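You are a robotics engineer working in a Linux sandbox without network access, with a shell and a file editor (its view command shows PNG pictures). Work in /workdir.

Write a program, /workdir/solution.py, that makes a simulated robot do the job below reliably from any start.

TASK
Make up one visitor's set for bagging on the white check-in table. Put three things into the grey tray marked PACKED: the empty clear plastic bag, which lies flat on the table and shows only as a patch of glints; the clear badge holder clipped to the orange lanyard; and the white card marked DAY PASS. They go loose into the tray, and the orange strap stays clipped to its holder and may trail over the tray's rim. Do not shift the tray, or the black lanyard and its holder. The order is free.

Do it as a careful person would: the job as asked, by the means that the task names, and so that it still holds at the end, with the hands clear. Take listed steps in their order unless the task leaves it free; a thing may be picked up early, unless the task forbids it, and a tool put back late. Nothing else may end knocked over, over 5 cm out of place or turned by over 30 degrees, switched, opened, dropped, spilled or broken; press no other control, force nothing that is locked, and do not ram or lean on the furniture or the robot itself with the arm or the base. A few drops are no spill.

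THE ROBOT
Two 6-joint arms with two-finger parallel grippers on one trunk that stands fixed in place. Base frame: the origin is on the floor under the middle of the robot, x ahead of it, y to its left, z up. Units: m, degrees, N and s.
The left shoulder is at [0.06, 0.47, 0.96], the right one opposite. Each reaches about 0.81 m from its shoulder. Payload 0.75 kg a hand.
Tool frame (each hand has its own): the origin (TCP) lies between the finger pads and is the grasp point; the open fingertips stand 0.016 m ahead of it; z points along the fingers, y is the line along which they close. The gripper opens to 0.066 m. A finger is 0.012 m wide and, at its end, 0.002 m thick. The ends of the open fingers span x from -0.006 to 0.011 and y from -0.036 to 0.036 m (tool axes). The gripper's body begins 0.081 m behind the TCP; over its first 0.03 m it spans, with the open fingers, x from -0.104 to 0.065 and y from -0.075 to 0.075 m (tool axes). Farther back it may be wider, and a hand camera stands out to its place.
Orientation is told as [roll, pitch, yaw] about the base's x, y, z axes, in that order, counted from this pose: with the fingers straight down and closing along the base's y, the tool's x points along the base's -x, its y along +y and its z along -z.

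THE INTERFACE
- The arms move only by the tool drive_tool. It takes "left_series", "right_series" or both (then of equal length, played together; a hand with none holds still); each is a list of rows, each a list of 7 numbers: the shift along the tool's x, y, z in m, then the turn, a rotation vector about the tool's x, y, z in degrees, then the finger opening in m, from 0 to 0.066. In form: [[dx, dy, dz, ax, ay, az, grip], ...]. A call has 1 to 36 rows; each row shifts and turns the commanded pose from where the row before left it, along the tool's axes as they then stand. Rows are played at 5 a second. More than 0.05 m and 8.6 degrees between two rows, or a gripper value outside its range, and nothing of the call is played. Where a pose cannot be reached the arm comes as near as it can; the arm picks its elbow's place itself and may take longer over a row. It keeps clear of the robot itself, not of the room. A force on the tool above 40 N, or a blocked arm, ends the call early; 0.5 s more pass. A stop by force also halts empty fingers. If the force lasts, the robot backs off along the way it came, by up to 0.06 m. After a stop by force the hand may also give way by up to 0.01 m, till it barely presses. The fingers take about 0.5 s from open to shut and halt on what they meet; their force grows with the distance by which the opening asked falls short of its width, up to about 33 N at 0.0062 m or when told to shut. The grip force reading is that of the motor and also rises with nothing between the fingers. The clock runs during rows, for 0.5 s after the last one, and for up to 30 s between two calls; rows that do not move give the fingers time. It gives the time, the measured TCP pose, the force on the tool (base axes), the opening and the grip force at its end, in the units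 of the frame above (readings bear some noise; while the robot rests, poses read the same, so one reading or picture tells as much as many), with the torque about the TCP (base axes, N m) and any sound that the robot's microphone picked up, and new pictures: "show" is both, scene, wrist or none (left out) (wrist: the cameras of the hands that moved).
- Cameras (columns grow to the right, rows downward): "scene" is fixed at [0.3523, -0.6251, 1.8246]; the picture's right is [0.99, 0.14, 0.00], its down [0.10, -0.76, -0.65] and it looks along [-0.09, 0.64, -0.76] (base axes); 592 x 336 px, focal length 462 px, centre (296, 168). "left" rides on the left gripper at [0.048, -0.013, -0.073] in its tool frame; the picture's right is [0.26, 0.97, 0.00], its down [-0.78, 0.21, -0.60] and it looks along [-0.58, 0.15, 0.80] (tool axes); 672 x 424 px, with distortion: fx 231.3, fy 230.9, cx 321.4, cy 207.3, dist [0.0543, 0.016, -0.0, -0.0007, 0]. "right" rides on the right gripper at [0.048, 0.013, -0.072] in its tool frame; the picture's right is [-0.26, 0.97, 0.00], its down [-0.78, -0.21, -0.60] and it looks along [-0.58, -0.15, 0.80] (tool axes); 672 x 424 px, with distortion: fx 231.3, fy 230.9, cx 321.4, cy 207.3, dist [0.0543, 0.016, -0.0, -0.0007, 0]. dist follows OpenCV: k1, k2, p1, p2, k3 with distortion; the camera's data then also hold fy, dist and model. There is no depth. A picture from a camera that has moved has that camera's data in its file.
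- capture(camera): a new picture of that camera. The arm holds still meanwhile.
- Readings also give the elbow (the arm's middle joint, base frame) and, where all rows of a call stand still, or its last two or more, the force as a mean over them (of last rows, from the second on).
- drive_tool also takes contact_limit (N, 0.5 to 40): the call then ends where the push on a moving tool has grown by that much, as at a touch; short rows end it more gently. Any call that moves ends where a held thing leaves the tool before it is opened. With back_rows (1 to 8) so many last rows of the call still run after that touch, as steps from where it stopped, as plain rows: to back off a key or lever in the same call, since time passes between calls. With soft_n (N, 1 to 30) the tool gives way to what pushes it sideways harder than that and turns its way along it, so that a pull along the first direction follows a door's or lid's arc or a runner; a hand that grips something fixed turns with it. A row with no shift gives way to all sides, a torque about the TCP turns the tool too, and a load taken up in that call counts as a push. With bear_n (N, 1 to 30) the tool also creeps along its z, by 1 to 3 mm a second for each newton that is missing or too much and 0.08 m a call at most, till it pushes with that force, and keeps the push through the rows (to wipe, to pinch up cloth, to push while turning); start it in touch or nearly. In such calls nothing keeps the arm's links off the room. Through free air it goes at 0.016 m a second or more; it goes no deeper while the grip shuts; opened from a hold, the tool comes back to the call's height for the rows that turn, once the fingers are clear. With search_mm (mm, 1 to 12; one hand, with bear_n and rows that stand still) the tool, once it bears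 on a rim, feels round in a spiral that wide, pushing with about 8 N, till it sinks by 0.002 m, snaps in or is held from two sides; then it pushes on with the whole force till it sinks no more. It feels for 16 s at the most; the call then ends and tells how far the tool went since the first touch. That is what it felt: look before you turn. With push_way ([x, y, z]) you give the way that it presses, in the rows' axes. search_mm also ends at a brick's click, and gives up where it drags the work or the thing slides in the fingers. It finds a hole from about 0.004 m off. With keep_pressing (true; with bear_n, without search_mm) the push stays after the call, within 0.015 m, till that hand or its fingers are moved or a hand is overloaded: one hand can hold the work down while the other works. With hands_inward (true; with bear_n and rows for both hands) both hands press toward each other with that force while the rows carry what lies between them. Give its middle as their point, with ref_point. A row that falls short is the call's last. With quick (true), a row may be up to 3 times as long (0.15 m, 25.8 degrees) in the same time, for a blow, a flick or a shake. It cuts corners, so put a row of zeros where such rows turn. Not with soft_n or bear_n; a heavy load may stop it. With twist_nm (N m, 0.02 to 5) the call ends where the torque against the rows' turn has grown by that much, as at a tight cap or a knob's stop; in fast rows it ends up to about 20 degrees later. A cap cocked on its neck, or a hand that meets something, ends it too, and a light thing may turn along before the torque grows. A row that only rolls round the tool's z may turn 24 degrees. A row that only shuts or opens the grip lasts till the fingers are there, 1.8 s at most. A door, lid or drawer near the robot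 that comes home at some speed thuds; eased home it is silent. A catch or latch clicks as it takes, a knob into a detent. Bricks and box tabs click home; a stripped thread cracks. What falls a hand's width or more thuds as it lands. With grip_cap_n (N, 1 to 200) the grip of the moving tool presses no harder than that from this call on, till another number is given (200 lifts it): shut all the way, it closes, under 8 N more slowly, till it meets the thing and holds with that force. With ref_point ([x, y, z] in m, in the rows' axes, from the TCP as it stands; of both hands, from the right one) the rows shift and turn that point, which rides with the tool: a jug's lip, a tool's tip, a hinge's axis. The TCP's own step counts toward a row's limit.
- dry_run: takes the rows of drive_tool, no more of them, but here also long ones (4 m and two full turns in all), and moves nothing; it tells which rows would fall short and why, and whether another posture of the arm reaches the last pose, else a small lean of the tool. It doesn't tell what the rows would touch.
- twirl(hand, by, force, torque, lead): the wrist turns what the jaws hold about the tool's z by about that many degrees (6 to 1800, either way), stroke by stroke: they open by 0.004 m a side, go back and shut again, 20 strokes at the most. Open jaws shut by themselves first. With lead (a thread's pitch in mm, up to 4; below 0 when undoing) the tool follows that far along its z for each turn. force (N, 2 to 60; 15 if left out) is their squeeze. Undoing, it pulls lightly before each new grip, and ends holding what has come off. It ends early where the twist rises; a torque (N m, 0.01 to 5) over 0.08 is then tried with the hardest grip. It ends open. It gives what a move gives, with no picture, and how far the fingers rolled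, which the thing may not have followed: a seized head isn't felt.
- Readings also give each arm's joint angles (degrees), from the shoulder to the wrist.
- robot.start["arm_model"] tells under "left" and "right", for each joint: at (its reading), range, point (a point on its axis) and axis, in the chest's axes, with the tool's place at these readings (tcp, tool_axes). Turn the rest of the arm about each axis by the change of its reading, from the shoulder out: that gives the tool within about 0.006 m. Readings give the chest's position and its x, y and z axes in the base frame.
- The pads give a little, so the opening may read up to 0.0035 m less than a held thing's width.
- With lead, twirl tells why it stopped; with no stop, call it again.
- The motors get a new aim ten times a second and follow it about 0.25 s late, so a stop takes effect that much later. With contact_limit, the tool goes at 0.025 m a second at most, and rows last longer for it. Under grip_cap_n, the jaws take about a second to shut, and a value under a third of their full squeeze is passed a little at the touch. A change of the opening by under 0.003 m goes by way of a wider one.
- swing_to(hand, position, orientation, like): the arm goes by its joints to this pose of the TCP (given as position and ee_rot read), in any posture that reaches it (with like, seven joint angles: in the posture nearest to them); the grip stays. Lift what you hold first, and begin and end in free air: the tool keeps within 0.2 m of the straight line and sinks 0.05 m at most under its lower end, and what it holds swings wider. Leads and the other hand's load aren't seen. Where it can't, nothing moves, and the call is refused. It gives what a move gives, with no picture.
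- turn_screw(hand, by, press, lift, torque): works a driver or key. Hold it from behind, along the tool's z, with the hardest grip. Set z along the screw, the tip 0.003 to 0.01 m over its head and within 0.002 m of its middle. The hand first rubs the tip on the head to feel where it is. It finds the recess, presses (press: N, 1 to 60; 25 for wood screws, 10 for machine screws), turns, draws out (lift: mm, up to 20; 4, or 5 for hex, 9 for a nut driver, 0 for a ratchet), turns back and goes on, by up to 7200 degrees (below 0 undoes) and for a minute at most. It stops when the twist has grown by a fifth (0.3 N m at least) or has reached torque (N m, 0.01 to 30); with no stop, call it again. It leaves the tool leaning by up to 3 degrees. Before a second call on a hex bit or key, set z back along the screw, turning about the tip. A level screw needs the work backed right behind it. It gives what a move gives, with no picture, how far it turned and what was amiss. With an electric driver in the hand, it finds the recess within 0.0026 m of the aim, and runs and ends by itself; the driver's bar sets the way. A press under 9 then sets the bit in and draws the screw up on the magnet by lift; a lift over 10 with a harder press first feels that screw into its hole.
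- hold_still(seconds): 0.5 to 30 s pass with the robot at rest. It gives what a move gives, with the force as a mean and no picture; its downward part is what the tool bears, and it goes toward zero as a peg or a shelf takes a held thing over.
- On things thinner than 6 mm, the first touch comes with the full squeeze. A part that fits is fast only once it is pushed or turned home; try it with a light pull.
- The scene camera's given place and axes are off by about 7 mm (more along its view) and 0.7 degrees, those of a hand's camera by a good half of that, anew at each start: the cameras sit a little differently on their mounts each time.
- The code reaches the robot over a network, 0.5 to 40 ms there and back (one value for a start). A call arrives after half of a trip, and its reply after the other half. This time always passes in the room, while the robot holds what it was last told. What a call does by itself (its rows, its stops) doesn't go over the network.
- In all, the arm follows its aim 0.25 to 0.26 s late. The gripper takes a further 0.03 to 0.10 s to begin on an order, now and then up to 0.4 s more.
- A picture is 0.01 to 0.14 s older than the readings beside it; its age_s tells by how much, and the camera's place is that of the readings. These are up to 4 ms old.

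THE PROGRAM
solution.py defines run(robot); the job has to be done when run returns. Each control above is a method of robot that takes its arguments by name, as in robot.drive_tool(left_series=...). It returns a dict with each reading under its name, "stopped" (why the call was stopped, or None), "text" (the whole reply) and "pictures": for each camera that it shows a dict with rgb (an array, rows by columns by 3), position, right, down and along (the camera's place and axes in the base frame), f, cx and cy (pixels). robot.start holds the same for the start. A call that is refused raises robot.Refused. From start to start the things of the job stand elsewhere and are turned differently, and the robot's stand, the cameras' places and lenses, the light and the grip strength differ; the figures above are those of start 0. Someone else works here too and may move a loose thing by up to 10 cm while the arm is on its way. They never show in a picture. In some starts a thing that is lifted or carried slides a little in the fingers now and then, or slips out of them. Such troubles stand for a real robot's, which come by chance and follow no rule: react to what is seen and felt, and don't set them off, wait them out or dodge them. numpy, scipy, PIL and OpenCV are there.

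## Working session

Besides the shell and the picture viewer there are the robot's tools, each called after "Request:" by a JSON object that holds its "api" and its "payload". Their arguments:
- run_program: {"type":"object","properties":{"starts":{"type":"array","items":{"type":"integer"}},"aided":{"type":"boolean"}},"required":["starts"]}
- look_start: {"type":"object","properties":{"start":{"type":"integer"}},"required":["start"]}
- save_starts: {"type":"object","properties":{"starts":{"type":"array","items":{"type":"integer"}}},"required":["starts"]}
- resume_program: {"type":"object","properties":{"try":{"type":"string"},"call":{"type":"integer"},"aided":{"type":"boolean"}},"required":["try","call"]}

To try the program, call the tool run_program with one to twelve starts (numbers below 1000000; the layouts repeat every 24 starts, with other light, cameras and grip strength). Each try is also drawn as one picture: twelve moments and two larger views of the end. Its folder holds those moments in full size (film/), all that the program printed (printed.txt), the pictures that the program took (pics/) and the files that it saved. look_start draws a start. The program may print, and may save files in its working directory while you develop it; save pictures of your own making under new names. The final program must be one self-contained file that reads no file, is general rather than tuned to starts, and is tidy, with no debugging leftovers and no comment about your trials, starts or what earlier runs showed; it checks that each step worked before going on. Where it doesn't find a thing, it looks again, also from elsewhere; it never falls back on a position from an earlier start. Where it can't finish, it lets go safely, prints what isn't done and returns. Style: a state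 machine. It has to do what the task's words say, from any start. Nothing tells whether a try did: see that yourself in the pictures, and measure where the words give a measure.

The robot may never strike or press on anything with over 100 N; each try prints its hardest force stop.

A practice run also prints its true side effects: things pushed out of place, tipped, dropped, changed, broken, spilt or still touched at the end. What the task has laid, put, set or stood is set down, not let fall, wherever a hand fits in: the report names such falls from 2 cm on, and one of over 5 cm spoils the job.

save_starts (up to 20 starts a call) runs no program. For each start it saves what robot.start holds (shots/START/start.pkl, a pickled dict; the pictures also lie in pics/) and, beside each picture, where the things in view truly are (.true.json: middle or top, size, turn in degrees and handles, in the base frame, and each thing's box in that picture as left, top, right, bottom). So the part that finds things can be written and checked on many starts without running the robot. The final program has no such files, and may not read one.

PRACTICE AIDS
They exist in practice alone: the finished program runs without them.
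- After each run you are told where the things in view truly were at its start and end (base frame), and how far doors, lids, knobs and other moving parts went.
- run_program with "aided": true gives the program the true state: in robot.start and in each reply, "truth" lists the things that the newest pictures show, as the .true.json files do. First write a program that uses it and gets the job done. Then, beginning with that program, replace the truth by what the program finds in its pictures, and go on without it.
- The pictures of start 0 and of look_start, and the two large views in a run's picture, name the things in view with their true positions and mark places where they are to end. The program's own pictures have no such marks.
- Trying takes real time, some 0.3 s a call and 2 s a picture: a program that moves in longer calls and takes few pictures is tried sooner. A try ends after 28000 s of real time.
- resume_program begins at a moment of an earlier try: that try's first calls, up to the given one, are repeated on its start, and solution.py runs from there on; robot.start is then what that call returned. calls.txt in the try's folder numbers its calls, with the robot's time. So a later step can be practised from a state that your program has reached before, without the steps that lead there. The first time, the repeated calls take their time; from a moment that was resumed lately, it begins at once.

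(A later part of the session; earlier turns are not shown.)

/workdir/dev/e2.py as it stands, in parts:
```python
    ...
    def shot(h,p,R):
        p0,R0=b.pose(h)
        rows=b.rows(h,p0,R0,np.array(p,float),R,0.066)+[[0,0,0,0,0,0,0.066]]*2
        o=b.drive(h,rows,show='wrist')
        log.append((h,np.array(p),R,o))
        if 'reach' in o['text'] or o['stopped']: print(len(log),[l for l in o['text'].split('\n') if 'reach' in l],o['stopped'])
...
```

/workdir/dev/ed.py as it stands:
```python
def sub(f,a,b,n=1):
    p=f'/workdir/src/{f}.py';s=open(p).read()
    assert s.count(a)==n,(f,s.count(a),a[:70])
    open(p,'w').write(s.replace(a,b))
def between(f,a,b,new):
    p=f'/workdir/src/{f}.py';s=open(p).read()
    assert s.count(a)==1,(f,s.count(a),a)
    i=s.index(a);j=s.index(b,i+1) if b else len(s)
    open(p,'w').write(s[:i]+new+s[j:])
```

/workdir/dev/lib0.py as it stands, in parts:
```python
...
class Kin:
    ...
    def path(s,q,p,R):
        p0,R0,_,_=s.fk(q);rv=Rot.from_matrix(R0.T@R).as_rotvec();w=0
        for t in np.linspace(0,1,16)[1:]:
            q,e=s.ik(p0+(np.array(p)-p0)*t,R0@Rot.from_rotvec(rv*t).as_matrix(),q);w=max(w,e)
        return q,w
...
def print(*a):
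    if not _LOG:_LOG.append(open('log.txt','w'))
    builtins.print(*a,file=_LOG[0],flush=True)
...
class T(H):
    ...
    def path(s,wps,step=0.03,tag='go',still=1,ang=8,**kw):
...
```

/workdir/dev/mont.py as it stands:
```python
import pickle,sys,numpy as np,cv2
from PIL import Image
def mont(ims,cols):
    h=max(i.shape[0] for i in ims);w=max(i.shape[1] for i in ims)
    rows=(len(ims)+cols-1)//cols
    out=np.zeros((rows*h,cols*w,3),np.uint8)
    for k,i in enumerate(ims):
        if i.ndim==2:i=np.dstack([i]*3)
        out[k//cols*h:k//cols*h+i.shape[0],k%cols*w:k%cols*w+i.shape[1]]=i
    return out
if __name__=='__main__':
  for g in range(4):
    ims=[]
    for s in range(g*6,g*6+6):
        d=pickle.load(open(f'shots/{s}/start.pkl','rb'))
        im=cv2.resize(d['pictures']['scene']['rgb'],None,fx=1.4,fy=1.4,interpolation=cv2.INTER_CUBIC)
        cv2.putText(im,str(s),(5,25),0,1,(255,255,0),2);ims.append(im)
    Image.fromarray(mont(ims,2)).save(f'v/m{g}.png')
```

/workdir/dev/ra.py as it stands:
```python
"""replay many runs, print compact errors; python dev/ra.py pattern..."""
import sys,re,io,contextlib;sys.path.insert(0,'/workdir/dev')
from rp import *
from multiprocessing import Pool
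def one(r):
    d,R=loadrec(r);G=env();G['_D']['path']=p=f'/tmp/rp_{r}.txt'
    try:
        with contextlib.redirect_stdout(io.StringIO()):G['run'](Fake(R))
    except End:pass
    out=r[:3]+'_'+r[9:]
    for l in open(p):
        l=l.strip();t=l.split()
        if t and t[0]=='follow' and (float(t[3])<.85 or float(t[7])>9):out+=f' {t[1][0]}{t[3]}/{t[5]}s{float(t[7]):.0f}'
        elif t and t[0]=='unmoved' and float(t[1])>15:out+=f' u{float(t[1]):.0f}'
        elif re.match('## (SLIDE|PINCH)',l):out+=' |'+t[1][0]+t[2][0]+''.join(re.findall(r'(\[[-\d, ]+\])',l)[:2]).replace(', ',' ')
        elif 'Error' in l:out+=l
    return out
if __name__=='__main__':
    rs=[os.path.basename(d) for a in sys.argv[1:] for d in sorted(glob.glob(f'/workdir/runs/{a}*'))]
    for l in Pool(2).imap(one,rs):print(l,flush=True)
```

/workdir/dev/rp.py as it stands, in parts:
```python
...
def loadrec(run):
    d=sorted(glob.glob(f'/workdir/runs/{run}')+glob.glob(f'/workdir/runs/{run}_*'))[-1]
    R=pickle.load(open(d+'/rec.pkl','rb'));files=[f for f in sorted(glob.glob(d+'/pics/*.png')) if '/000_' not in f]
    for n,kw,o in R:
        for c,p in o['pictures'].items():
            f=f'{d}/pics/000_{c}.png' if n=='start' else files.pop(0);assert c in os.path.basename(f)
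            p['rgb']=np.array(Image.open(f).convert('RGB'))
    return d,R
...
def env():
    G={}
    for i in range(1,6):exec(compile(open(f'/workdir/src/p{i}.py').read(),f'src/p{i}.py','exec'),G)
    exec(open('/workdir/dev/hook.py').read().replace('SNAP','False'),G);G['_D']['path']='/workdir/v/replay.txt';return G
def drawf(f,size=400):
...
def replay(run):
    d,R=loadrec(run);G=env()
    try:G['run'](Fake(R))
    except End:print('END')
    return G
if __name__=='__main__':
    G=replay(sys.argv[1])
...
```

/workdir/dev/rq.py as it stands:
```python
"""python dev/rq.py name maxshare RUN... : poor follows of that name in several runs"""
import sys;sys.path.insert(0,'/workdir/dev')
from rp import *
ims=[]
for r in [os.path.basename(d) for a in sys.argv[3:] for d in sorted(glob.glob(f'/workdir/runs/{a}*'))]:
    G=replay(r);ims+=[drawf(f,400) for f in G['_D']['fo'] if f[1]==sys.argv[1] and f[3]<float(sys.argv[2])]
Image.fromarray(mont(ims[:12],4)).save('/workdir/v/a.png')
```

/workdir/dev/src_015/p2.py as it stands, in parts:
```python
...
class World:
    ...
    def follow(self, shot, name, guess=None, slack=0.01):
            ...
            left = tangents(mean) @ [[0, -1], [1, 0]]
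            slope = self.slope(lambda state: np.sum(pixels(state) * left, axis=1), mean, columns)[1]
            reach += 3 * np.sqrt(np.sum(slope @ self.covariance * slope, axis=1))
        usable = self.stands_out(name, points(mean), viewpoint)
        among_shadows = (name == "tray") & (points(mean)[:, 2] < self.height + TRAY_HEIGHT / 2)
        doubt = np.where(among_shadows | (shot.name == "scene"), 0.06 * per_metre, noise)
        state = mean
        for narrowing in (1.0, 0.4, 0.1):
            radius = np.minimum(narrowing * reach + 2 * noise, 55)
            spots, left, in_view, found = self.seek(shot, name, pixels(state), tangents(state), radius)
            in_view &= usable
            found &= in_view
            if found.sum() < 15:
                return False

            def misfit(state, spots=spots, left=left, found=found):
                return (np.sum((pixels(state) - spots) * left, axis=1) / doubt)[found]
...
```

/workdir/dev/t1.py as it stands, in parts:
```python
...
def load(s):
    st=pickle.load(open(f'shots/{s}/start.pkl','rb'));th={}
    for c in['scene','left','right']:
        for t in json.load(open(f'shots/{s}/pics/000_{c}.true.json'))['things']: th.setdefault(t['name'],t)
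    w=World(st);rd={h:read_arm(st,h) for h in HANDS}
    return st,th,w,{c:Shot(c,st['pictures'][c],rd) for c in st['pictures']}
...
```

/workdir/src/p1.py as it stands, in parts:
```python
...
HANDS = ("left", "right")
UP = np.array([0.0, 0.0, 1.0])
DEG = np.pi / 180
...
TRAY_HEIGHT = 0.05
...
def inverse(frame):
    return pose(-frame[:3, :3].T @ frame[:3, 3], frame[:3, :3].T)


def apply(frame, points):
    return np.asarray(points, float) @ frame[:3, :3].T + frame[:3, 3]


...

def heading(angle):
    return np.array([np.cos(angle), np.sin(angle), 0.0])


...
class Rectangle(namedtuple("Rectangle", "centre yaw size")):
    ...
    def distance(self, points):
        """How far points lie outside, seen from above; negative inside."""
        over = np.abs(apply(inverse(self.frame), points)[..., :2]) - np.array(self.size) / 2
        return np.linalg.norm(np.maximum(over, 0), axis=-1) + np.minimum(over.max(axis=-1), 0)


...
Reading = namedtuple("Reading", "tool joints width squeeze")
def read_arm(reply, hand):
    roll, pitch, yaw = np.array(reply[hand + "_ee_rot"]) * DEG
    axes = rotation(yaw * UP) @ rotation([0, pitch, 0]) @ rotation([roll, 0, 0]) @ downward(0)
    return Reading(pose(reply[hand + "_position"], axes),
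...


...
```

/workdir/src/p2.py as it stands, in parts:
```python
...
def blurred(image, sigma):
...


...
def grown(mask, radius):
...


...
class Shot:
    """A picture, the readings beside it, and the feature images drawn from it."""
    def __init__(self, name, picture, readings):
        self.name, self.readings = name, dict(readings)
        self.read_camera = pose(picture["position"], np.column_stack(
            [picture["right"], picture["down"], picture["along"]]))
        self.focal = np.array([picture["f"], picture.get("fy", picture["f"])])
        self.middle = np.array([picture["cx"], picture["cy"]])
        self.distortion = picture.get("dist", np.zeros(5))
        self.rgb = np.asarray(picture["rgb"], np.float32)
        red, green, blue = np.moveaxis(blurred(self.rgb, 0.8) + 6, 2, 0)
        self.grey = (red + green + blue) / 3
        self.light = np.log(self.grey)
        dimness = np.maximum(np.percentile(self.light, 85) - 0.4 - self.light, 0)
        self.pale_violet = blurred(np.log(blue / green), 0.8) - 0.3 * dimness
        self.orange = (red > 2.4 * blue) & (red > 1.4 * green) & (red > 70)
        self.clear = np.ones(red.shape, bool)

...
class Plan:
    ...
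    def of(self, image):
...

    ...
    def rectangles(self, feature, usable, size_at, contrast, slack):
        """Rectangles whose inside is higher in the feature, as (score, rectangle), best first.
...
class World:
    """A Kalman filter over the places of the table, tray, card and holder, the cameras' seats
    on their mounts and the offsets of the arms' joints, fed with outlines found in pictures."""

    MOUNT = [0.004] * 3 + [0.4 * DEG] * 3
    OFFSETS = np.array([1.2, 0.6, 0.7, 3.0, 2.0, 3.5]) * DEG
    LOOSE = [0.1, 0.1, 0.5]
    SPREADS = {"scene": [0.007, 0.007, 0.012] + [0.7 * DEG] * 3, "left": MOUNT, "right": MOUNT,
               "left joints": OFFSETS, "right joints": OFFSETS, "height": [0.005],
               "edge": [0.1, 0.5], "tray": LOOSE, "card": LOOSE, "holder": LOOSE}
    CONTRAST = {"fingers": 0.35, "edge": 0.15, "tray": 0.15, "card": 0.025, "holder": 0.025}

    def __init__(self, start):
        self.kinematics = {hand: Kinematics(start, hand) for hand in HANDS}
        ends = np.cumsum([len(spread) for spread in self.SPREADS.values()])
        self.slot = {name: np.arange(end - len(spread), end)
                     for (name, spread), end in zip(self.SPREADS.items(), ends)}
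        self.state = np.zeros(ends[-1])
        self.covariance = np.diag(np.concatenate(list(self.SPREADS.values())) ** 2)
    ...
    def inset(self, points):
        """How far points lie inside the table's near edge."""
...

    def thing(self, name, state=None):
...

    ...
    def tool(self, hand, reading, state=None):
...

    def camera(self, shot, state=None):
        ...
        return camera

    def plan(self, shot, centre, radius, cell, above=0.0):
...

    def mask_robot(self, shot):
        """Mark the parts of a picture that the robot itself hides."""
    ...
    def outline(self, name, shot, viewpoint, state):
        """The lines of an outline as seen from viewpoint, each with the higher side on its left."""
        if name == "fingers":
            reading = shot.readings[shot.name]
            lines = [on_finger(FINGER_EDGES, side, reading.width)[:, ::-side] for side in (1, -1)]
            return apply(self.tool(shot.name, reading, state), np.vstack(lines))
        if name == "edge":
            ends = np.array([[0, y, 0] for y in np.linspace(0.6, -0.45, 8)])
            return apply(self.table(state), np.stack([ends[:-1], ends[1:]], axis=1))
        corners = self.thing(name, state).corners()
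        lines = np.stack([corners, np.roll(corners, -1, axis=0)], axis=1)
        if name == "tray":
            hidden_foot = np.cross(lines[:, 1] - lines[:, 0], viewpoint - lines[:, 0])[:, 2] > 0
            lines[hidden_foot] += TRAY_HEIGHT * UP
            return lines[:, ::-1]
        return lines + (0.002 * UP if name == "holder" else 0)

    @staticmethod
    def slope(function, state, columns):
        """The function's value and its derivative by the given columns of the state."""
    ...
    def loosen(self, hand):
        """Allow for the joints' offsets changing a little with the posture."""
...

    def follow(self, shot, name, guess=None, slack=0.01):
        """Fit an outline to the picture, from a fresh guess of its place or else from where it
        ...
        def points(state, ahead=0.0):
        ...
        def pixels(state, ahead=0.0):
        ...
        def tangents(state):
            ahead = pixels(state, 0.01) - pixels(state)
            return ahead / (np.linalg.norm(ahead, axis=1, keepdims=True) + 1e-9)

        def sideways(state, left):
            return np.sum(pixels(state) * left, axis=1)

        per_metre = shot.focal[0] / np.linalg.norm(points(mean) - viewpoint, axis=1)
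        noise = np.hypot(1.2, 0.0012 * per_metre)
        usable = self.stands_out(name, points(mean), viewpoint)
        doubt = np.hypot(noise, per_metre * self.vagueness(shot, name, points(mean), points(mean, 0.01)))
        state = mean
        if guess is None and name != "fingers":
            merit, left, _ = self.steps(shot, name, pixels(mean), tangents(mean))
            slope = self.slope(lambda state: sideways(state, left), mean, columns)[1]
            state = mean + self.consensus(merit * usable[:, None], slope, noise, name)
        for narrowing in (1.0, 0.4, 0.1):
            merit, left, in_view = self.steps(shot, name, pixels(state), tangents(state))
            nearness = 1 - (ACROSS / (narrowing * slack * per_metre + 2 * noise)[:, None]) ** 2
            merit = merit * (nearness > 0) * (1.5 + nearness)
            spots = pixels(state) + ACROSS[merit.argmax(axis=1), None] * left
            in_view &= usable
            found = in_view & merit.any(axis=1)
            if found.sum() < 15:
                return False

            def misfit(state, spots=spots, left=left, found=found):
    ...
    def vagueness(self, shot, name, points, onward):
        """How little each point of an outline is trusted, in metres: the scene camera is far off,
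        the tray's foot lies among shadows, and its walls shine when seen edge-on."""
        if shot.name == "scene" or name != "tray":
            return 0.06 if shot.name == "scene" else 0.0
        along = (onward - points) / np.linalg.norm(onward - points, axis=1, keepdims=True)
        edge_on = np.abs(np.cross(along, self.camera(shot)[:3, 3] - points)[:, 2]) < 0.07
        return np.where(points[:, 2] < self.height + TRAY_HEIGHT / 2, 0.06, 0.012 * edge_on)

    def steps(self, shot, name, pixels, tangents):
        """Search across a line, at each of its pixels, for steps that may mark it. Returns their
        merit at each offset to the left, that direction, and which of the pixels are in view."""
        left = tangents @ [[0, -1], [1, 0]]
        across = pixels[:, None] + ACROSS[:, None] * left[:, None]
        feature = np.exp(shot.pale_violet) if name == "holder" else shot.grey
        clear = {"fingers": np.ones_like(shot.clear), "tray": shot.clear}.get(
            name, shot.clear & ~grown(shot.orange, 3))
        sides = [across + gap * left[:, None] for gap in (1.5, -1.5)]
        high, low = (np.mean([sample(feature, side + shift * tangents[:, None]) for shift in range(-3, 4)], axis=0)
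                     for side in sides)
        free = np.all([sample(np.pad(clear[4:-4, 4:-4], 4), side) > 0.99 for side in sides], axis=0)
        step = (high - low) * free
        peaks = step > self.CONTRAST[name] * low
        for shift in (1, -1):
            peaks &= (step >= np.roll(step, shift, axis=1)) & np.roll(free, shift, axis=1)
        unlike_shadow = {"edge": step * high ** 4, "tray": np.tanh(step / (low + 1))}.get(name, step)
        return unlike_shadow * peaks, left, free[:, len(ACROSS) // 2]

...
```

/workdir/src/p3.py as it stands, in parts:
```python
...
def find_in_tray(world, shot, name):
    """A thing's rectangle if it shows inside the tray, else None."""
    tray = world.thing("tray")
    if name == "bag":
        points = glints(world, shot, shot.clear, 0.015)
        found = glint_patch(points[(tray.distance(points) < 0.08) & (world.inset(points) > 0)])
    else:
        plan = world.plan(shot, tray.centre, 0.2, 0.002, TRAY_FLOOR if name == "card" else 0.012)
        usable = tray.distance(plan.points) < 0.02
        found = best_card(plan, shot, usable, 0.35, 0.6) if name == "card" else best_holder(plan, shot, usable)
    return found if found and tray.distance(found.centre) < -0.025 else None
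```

View /workdir/v/a.png

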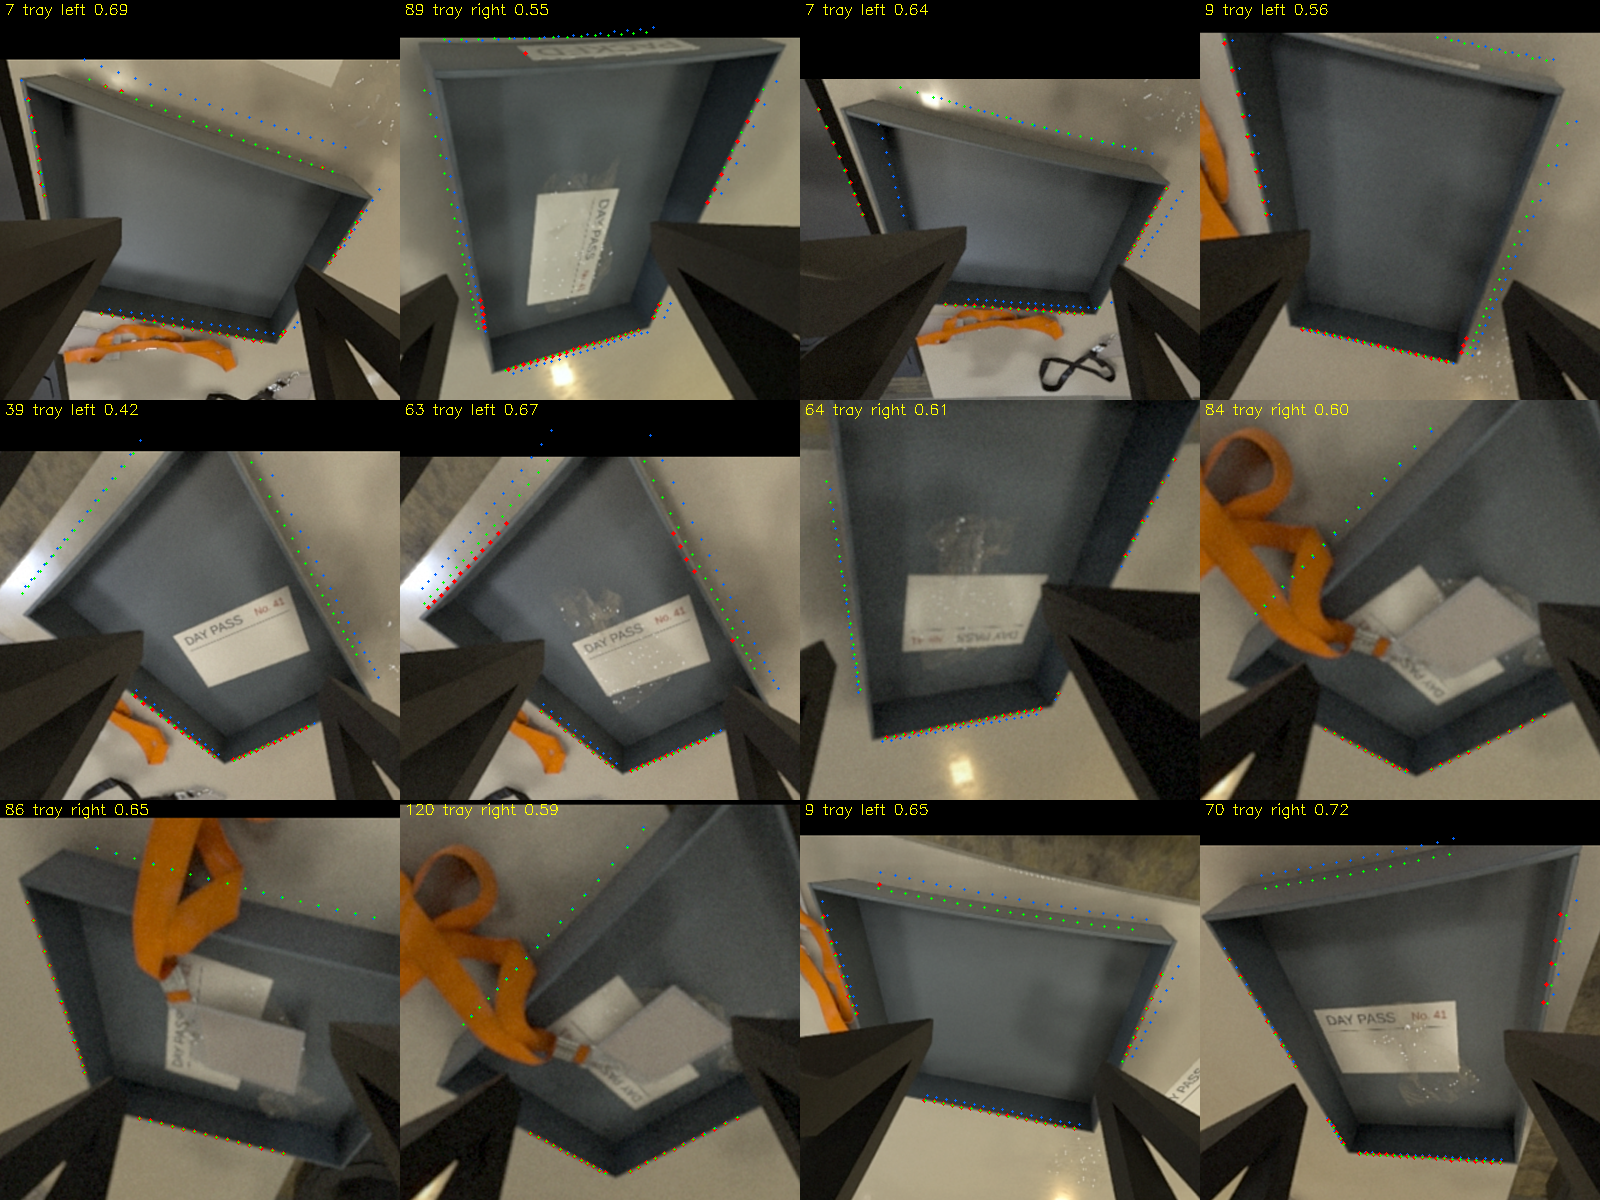

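```bash
cd /workdir; python - <<'E'
import sys;sys.path.insert(0,'dev')
from ed import *
between('p2','''        if name == "tray":
            hidden_foot''','''        return lines + (0.002''','''        if name == "tray":
            # A wall stands out by its rim; seen from outside, by the rim's inner edge, since the
            # wall mirrors the table, and from well outside by its foot.
            inward = unit(np.cross(UP, lines[:, 1] - lines[:, 0]))
            outside = np.sum((lines[:, 0] - viewpoint) * inward, axis=1) / (viewpoint[2] - self.height)
            rim = TRAY_HEIGHT * UP + TRAY_WALL * inward * (outside > 0)[:, None]
            return (lines + (rim * (outside < 0.5)[:, None])[:, None])[:, ::-1]
''')
between('p2','''        """How little each point''','''    def steps(''','''        """How little each point of an outline is trusted, in metres: the scene camera is far off,
        the tray's foot lies among shadows, and its inner walls shine when seen edge-on."""
        if shot.name == "scene" or name != "tray":
            return 0.06 if shot.name == "scene" else 0.0
        inside = np.cross(self.camera(shot)[:3, 3] - points, unit(onward - points))[:, 2]
        edge_on = (inside > 0) & (inside < 0.06)
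        return np.where(points[:, 2] < self.height + TRAY_HEIGHT / 2, 0.02, 0.01 * edge_on)

''')
sub('p1','''def heading(angle):''','''def unit(vectors):
    return vectors / (np.linalg.norm(vectors, axis=-1, keepdims=True) + 1e-12)


def heading(angle):''')
sub('p2','''            ahead = pixels(state, 0.01) - pixels(state)
            return ahead / (np.linalg.norm(ahead, axis=1, keepdims=True) + 1e-9)
''','''            return unit(pixels(state, 0.01) - pixels(state))
''')
sub('p2','feature = np.exp(shot.pale_violet) if name == "holder" else shot.grey','feature = {"holder": np.exp(shot.pale_violet), "tray": shot.red}.get(name, shot.grey)')
sub('p2','self.grey = (red + green + blue) / 3','self.red, self.grey = red, (red + green + blue) / 3')
sub('p2','''        unlike_shadow = {"edge": step * high ** 4, "tray": np.tanh(step / (low + 1))}.get(name, step)
        return unlike_shadow * peaks,''','''        table_like = np.minimum(high / np.percentile(feature, 85), 0.8) ** 2
        merit = {"edge": step * high ** 4, "tray": np.tanh(step / (low + 1)) * table_like}.get(name, step)
        return merit * peaks,''')
sub('p2','"tray": 0.15, "card"','"tray": 0.1, "card"')
E
sed -i 's/TRAY_FLOOR/TRAY_WALL/g' src/*.py
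python dev/rq.py tray 0.9 017 >/dev/null; OMP_NUM_THREADS=1 python dev/ra.py 017 015
```

```text
017_11 |Sc[-2 -1 0][-1 -1 0] c0.83/19s0 |Sc[-3 0 0][-1 0 0] c0.84/21s0 |Sc[-2 1 0][0 0 0] u28 |Pc[-2 3 0][-9 3 0] |Pb[-6 -2 -1][-7 0 0] |Ph[0 2 0][-6 1 0]
017_2 |Sc[-8 5 -1][-3 10 -1] |Pc[-3 3 -1][1 5 -1] |Pb[-3 9 3][0 3 0] t0.94/50s26 u40 u28 |Ph[8 5 1][-5 -27 1] u20 u137
017_4 e0.80/106s0 |Sc[5 -2 1][2 1 0] |Pc[8 -1 1][5 -2 0] |Pb[-4 -3 1][6 -3 1] |Ph[7 1 0][7 -1 1] u19
017_5 |Sc[0 -14 -1][-6 -17 -1] |Pc[-3 -13 -1][-7 -16 -1] |Pb[1 -12 -2][-9 -14 -1] t0.82/47s1 u37 u90 |Ph[1 -3 -2][-1 -10 -2] h0.96/52s12 t0.84/51s4 u37
015_0 e0.75/63s0 |Sc[0 0 0][0 2 0] |Pc[-1 -2 0][-1 1 0] |Pb[-3 -1 1][-2 1 0] u95 |Ph[-1 1 0][-5 -25 0] u79
015_11
015_2 |Sc[2 12 -1][12 11 -2] |Pc[3 7 -1][15 11 -3] |Pb[-10 8 0][3 3 -1] |Pb[-13 9 -8][3 3 -1] |Pb[-14 11 -4][3 3 -1] |Pb[-7 9 -3][3 3 -1] |Ph[5 7 1][5 5 0]
015_3 e0.81/108s0 |Sc[8 2 0][9 1 -1] |Pc[8 2 0][8 2 -1] |Pb[2 4 2][3 2 0] |Ph[6 2 0][3 2 0] t0.77/35s1
015_4 e0.80/106s0 |Sc[6 -1 -1][6 1 -2] |Sc[8 -1 -1][9 -2 -1]
015_5 |Sc[-2 -18 -1][-10 -20 -1] |Pc[-3 -16 -1][-10 -19 -1] |Pb[-6 -16 -2][-13 -16 -2] |Pb[-9 -21 -1][-12 -16 -2] |Pb[-1 -15 19][-12 -16 -2] |Ph[2 -5 0][1 -4 0]
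015_7 e0.78/104s0 |Sc[11 -1 0][9 0 -1] |Pc[12 -4 0][8 -4 0] |Pb[9 -2 1][5 -2 0] |Ph[11 2 0][6 0 0]
015_8 f0.77/24s2 |Sc[9 10 1][13 10 1] |Pc[11 4 1][13 4 1] |Pb[8 4 3][11 2 1] t0.70/29s3 u99 |Ph[12 -3 0][13 3 1]src/p4.py:213: RuntimeWarning: divide by zero encountered in scalar divide
  slant = self.tool[2, 1] - (felt[1] - felt[-1]) / self.reading.width
src/p4.py:214: RuntimeWarning: divide by zero encountered in scalar divide
  trace("slant", slant / DEG, (felt[1] - felt[-1]) / self.reading.width / DEG)
src/p4.py:213: RuntimeWarning: divide by zero encountered in scalar divide
  slant = self.tool[2, 1] - (felt[1] - felt[-1]) / self.reading.width
src/p4.py:214: RuntimeWarning: divide by zero encountered in scalar divide
  trace("slant", slant / DEG, (felt[1] - felt[-1]) / self.reading.width / DEG)
```

View /workdir/v/a.png

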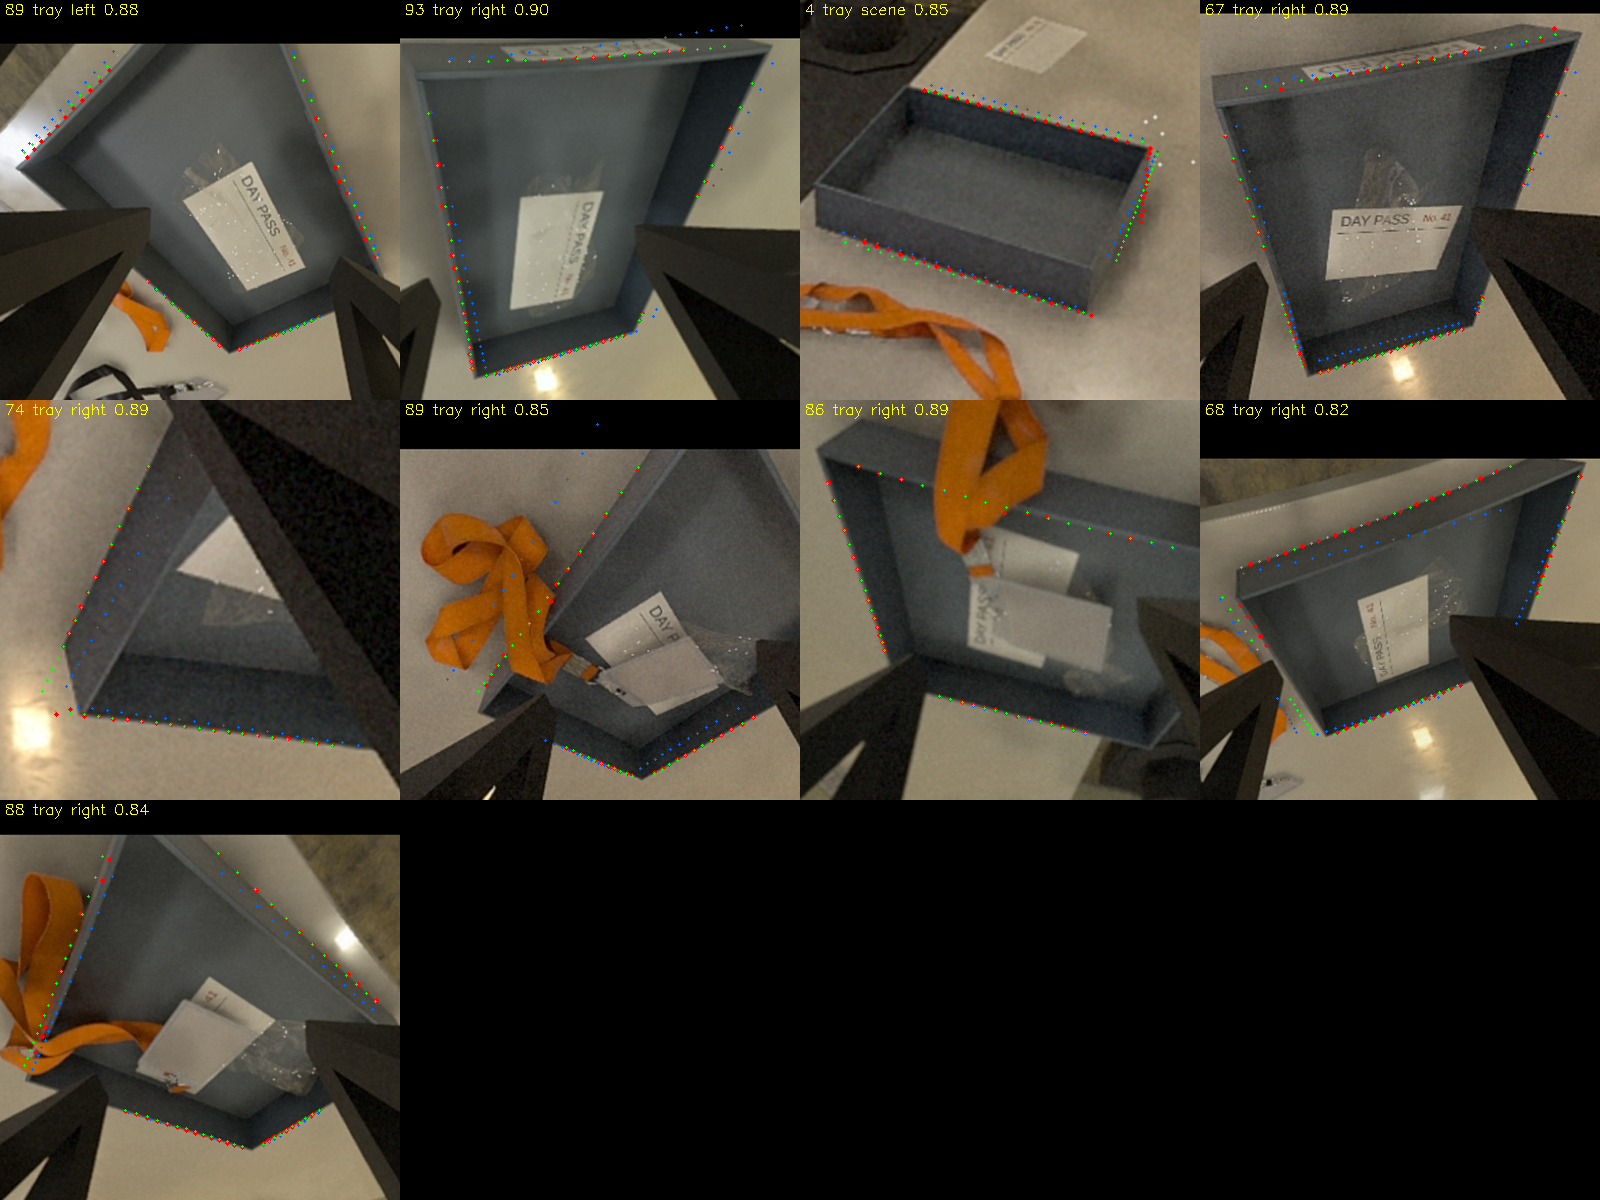

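```bash
cd /workdir; python - <<'E'
import sys;sys.path.insert(0,'dev')
from ed import *
between('p2','''        if name == "tray":
            # A wall''','''        return lines + (0.002''','''        if name == "tray":
            hidden_foot = np.cross(lines[:, 1] - lines[:, 0], viewpoint - lines[:, 0])[:, 2] > 0
            lines[hidden_foot] += TRAY_HEIGHT * UP
            return lines[:, ::-1]
''')
between('p2','''        """How little each point''','''    def steps(''','''        """How little each point of an outline is trusted, in metres: the scene camera is far off,
        and the tray's walls mirror the table when seen edge-on and cast shadows at their foot."""
        if shot.name == "scene":
            return 0.06
        inside = np.cross(self.camera(shot)[:3, 3] - points, unit(onward - points))[:, 2]
        return 0.015 * ((name == "tray") & (inside < 0.06))

''')
sub('p2','''        state = mean
        if guess is None and name != "fingers":
''','''        state, reach = mean, slack * per_metre
        if guess is None and name != "fingers":
''')
sub('p2','narrowing * slack * per_metre + 2 * noise','narrowing * reach + 2 * noise')
E
sed -i "s/^    d,R=loadrec(r);G=env();/    d,R=loadrec(r);G=env();G['Arm'].level_fingers=lambda s:None;/" dev/ra.py
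python - <<'E'
p='/workdir/dev/rp.py';s=open(p).read()
s=s.replace("G['_D']['path']='/workdir/v/replay.txt';return G","G['_D']['path']='/workdir/v/replay.txt';G['Arm'].holds=lambda s:True;return G")
open(p,'w').write(s)
E
python dev/rq.py tray 0.9 017 >/dev/null; OMP_NUM_THREADS=1 python dev/ra.py 017 015
```

```text
017_11 t0.76/41s0 |Sc[-2 0 0][-1 0 0] |Sc[-3 2 0][-1 2 0] c0.65/20s0 |Sc[-2 2 0][0 1 0] |Pc[-2 -3 0][-2 0 0] |Pb[-4 3 0][-1 -1 0] |Ph[2 0 1][2 2 0]
017_2 |Sc[-1 5 0][6 4 0] |Pc[2 1 0][7 0 -1] |Pb[-4 7 3][1 0 0] |Ph[6 3 1][4 3 1]
017_4 e0.80/106s0 |Sc[3 -3 0][3 1 -1] |Pc[7 -1 0][8 -3 -1] |Pb[-3 -5 3][7 -4 0] |Ph[5 0 0][7 -3 0] t0.83/34s0
017_5 |Sc[0 -16 -1][-7 -19 -1] |Pc[-3 -14 -1][-8 -17 -1] |Pb[0 -11 -4][-10 -14 -1] u16 |Ph[6 -2 1][6 1 1]
015_0 e0.75/63s0 |Sc[1 -1 0][0 1 0] |Pc[-1 -3 0][-1 1 0] |Pb[-3 -1 1][-2 1 0] |Ph[0 1 0][-3 0 0]
015_11
015_2 t0.83/41s1 |Sc[2 11 -1][12 10 -2] |Pc[3 3 -1][11 5 -2] |Pb[-10 8 2][2 1 0] |Pb[-11 8 -8][2 1 0] |Pb[-14 9 -4][2 1 0] |Pb[-8 7 -9][3 1 0] |Ph[6 5 1][5 3 1] t0.83/38s0
015_3 e0.81/108s0 |Sc[8 1 0][7 0 0] |Pc[8 1 0][6 0 -1] |Pb[1 3 -1][2 1 0] |Ph[6 2 0][3 3 0]
015_4 e0.80/106s0 |Sc[6 -1 -1][6 1 -2] |Sc[8 -1 -1][9 -2 -1]
015_5 |Sc[-3 -17 -1][-10 -18 -2] |Pc[-4 -14 -2][-10 -18 -2] |Pb[-6 -16 -2][-12 -16 -2] |Pb[-11 -21 -8][-13 -16 -2] |Pb[-3 -15 19][-13 -16 -2] |Ph[2 -4 1][1 -4 0] t0.81/38s0
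015_7 e0.78/104s0 |Sc[11 -1 0][9 0 -1] |Pc[12 -3 0][11 -3 0] |Pb[9 1 1][7 -1 0] |Ph[13 4 0][11 3 0]
015_8 f0.77/24s2 |Sc[9 8 1][12 6 1] |Pc[10 3 1][13 2 1] |Pb[8 5 3][11 1 1] |Ph[5 -1 0][6 -1 0]
```

View /workdir/v/a.png

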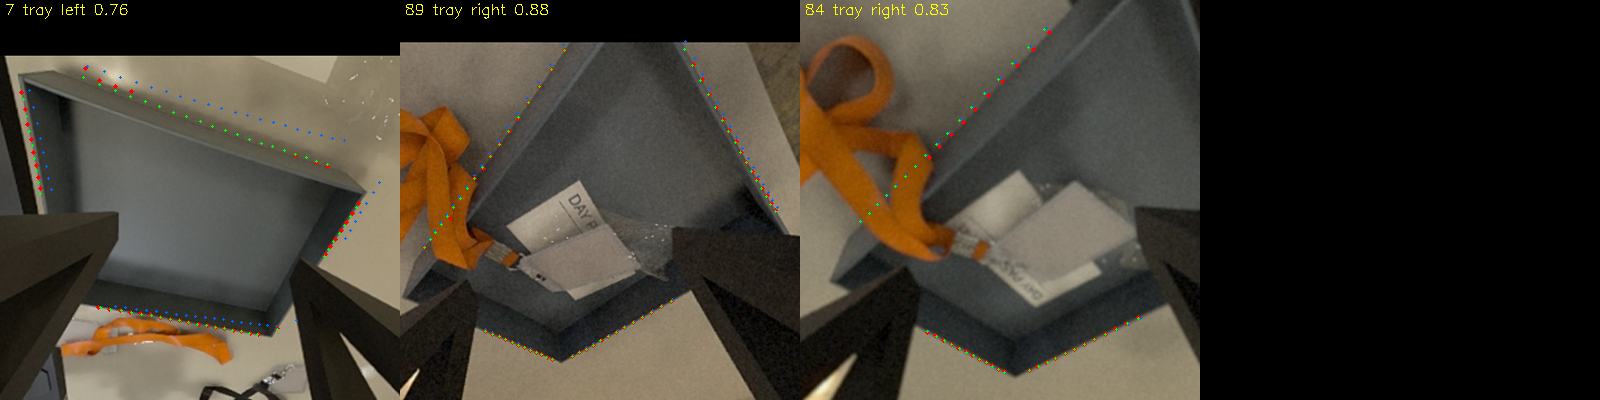

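```bash
cd /workdir; cat > dev/hc.py <<'E'
"""collect holder-confirm shots"""
import sys,io,contextlib,copy;sys.path.insert(0,'/workdir/dev')
from rp import *
out=[]
for r in [os.path.basename(d) for a in sys.argv[1:] for d in sorted(glob.glob(f'/workdir/runs/{a}*'))]:
    d,R=loadrec(r);G=env();G['_D']['path']='/dev/null';globals().update({k:v for k,v in G.items() if not k.startswith('__')})
    w=World(R[0][2]);rd={};th={};laid=False
    for i,(n,kw,o) in enumerate(R):
        tr=o.get('truth') or [];tr=tr.get('things',[]) if isinstance(tr,dict) else tr
        for t in tr:th[t['name']]=t
        rd.update({h:read_arm(o,h) for h in HANDS if h+'_position' in o})
        T=th['packed tray'];H=th["orange lanyard's badge holder"]
        if i==0:
            w.state[w.slot['tray']]=[*T['centre'][:2],(T['yaw']+90)*DEG];w.state[w.slot['edge']]=[H['centre'][0]-.032,0];w.placed.add('tray');s=w.slot['tray'];w.covariance[s,s]=1e-5
        if n=='capture' and kw['camera']=='right' and rd['right'].tool[2,3]>1.08 and rd['right'].width>.06:
            sh=Shot('right',o['pictures']['right'],rd);w.mask_robot(sh);w.loosen('right');w.follow(sh,'tray')
            loc=apply(inverse(rd['right'].tool),w.thing('tray').centre)
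            if abs(loc[1])<.04 and -.1<loc[0]<.03:out.append((r[:3]+'_'+r[9:],i,o['pictures']['right'],{h:tuple(v) for h,v in rd.items()},w.state.copy(),{k:v for k,v in R[0][2].items() if k!='pictures'},H,w.thing('tray').distance(H['centre'])<0))
pickle.dump(out,open('/tmp/hc.pkl','wb'));print(len(out),sum(o[-1] for o in out))
E
python dev/hc.py 014 015 017
cat > dev/hd.py <<'E'
import sys;sys.path.insert(0,'/workdir/dev')
from rp import *
G=env();G['_D']['path']='/dev/null';globals().update({k:v for k,v in G.items() if not k.startswith('__')})
def items():
    for r,i,p,rd,st,s0,H,pos in pickle.load(open('/tmp/hc.pkl','rb')):
        w=World(s0);w.state=st;sh=Shot('right',p,{h:Reading(*v) for h,v in rd.items()});w.mask_robot(sh);yield r,i,w,sh,H,pos
if __name__=='__main__':
    ims=[]
    for r,i,w,sh,H,pos in items():
        if not pos or r[:3]=='014':continue
        pl=w.plan(sh,H['centre'],.11,.0011,.015);v=pl.of(sh.pale_violet);m=np.median(v[90:110,90:110])
        a=pl.of(sh.rgb).astype(np.uint8);cv2.putText(a,r,(2,12),0,.4,(255,255,0));ims+=[a,np.dstack([np.clip(200+(v-m)*1000,0,255)]*3).astype(np.uint8)]
    Image.fromarray(mont(ims[:32],8)).save('/workdir/v/a.png')
E
python dev/hd.py
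```

```text
52 20
```

View /workdir/v/a.png

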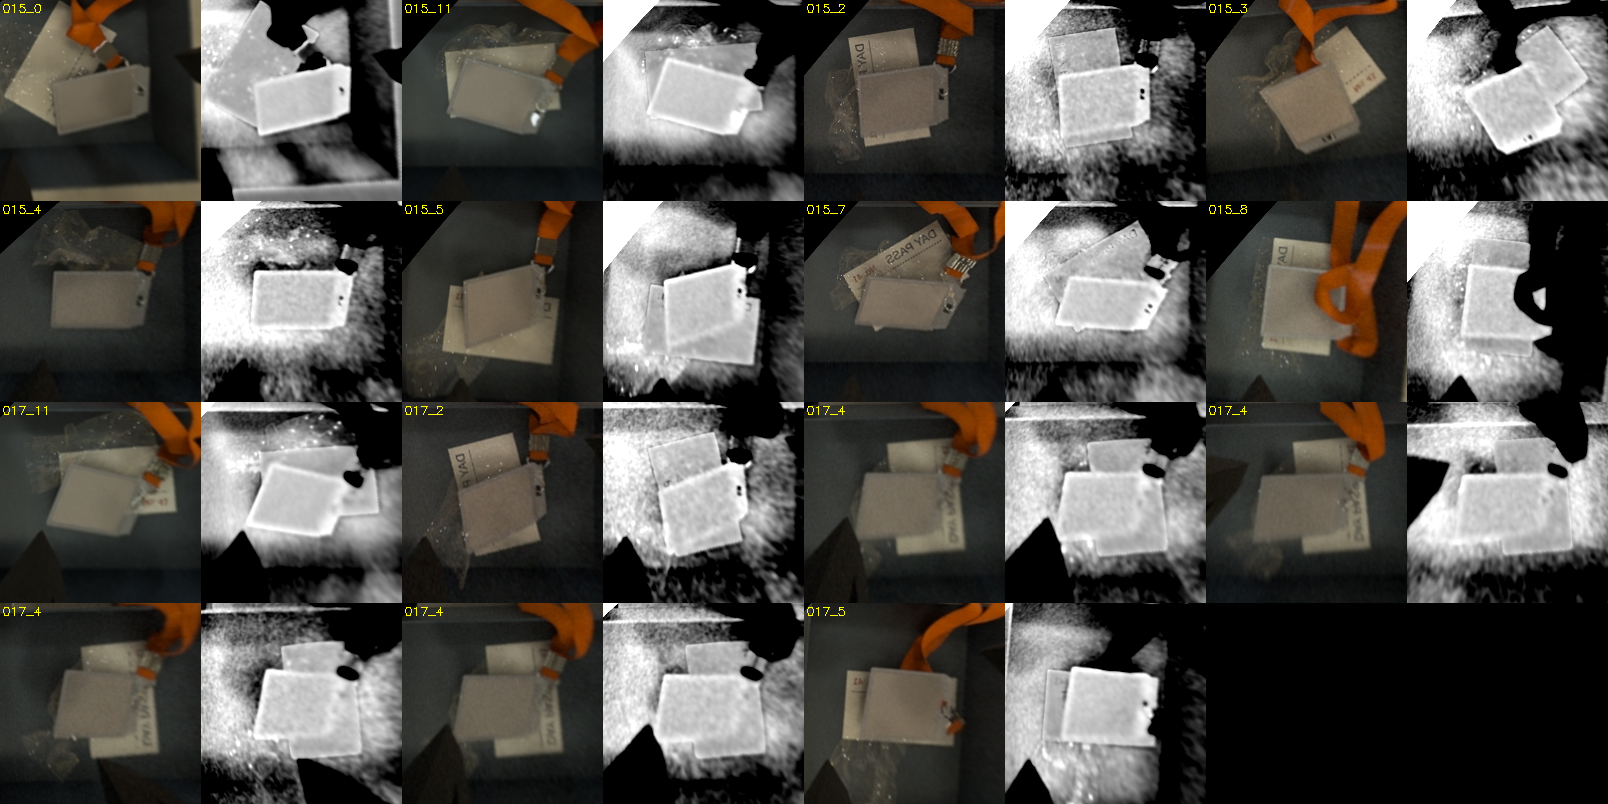

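```bash
cd /workdir; cat > dev/he.py <<'E'
exec(open('dev/hd.py').read().split("if __name__")[0])
def feats(sh):
    r,g,b=np.moveaxis(blurred(sh.rgb,.8)+6,2,0);v=blurred(np.log(b/g),.8);L=sh.light-np.percentile(sh.light,85);m=blurred(np.log(b*r/g/g),.8)
    yield 'now',sh.pale_violet
    yield 'dim.6',v+.6*np.minimum(L+.35,0)
    yield 'peak',v+.7*np.minimum(L+.35,0)-.2*L
    yield 'mag',m
    yield 'magpeak',m+.5*np.minimum(L+.35,0)-.2*L
    yield 'mix',.5*(m+v)+.6*np.minimum(L+.35,0)-.25*L
res={}
for r,i,w,sh,H,pos in items():
    tray=w.thing('tray');pl=w.plan(sh,tray.centre,.2,.002,.016);us=(tray.distance(pl.points)<.02)&pl.seen&(pl.of(sh.orange)<.1)
    for n,f in feats(sh):
        s,q=pl.rectangles(f,us,lambda y:(0.098,0.072),.04,.006)[0];ok=np.linalg.norm((q.centre-H['centre'])[:2])<.025
        res.setdefault((n,pos),[]).append(round(s*100)*(1 if ok or not pos else -1))
for k,v in sorted(res.items()):print(k[0],k[1],sorted(v) if k[1] else sorted(v)[::3]+[max(v)])
E
python dev/he.py
```

```text
dim.6 False [33, 40, 47, 55, 58, 63, 65, 66, 67, 68, 69, 70]
dim.6 True [-54, -51, -47, -43, 45, 48, 50, 51, 52, 54, 54, 56, 58, 63, 64, 70, 74, 76, 78, 78]
mag False [2, 6, 9, 12, 13, 14, 16, 17, 20, 24, 27, 28]
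mag True [-20, -20, -18, -17, -14, -13, -8, 22, 22, 23, 24, 29, 29, 30, 30, 31, 33, 45, 46, 58]
magpeak False [25, 30, 34, 36, 37, 39, 42, 43, 47, 49, 53, 63]
magpeak True [-41, -37, -34, 35, 36, 37, 40, 44, 46, 53, 53, 58, 60, 63, 64, 65, 68, 69, 71, 76]
mix False [29, 33, 35, 36, 38, 39, 43, 50, 53, 57, 57, 59]
mix True [-45, -43, -43, -41, -37, 33, 34, 36, 39, 41, 51, 53, 54, 54, 58, 60, 62, 65, 66, 71]
now False [27, 29, 29, 30, 31, 31, 32, 33, 37, 40, 46, 55]
now True [-41, -38, -36, -36, -35, -33, -28, 32, 36, 40, 41, 41, 42, 45, 48, 54, 54, 59, 63, 66]
peak False [33, 38, 41, 42, 44, 47, 48, 54, 55, 58, 63, 66]
peak True [-57, -48, -46, -45, -43, -43, 39, 43, 44, 46, 57, 58, 59, 59, 62, 63, 65, 65, 69, 72]
```

```bash
cd /workdir; cat > dev/he.py <<'E'
exec(open('dev/hd.py').read().split("if __name__")[0])
res={}
for r,i,w,sh,H,pos in items():
    tray=w.thing('tray');pl=w.plan(sh,tray.centre,.25,.002,.012);d=tray.distance(pl.points);us=pl.seen&~grown(pl.of(sh.orange)>.1,4)
    R_,g,b=np.moveaxis(blurred(sh.rgb,.8)+6,2,0);L=pl.of(sh.light);ring=us&(d>.06)&(w.inset(pl.points)>.02)
    lev=np.percentile(L[ring],60);ring&=np.abs(L-lev)<.15
    pale=~grown(~(us&(d<-.005)&(pl.of(np.log(R_))>np.median(pl.of(np.log(R_))[ring])-.4)),2)
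    o=[int(pale.sum()*.04)]
    for f in(np.log(b/g),np.log(b*R_/g/g)):
        v=blurred(pl.of(f),1.2);v-=np.median(v[ring]);s=np.sort(v[pale])[::-1];o.append(round(s[min(500,len(s)-1)]*1000))
    res.setdefault(r,[]).append(('+' if pos else '-')+'%d:%d/%d'%tuple(o))
for k,v in res.items():print(k,*v)
E
python dev/he.py
```

```text
014_1 -67:88/43 -74:93/48 +56:104/84
014_10 -73:76/36 -70:75/38 +72:89/79 +76:84/76
014_19 -77:112/62 -81:124/75 +87:100/95
014_9 -78:96/48 -77:99/55 +64:87/77
015_0 -78:67/32 -78:71/35 +88:96/82
015_11 -78:96/47 -78:100/58 +80:131/106
015_2 -74:78/35 -72:84/48 +81:115/91
015_3 -77:87/45 -77:99/60 +74:100/92
015_4 -0:101/59 -2:105/42 +48:110/89
015_5 -75:72/33 -75:77/38 +85:98/82
015_7 -69:84/39 -65:87/45 +60:104/86
015_8 -80:75/42 -79:86/53 +57:115/110
017_11 -83:97/52 -81:99/57 +76:105/89
017_2 -78:71/32 -77:79/43 +79:97/80
017_4 -81:77/34 -82:83/43 +90:104/87 +96:108/94 +91:92/79 +90:105/86
017_5 -77:69/30 -80:78/39 +66:108/92
```

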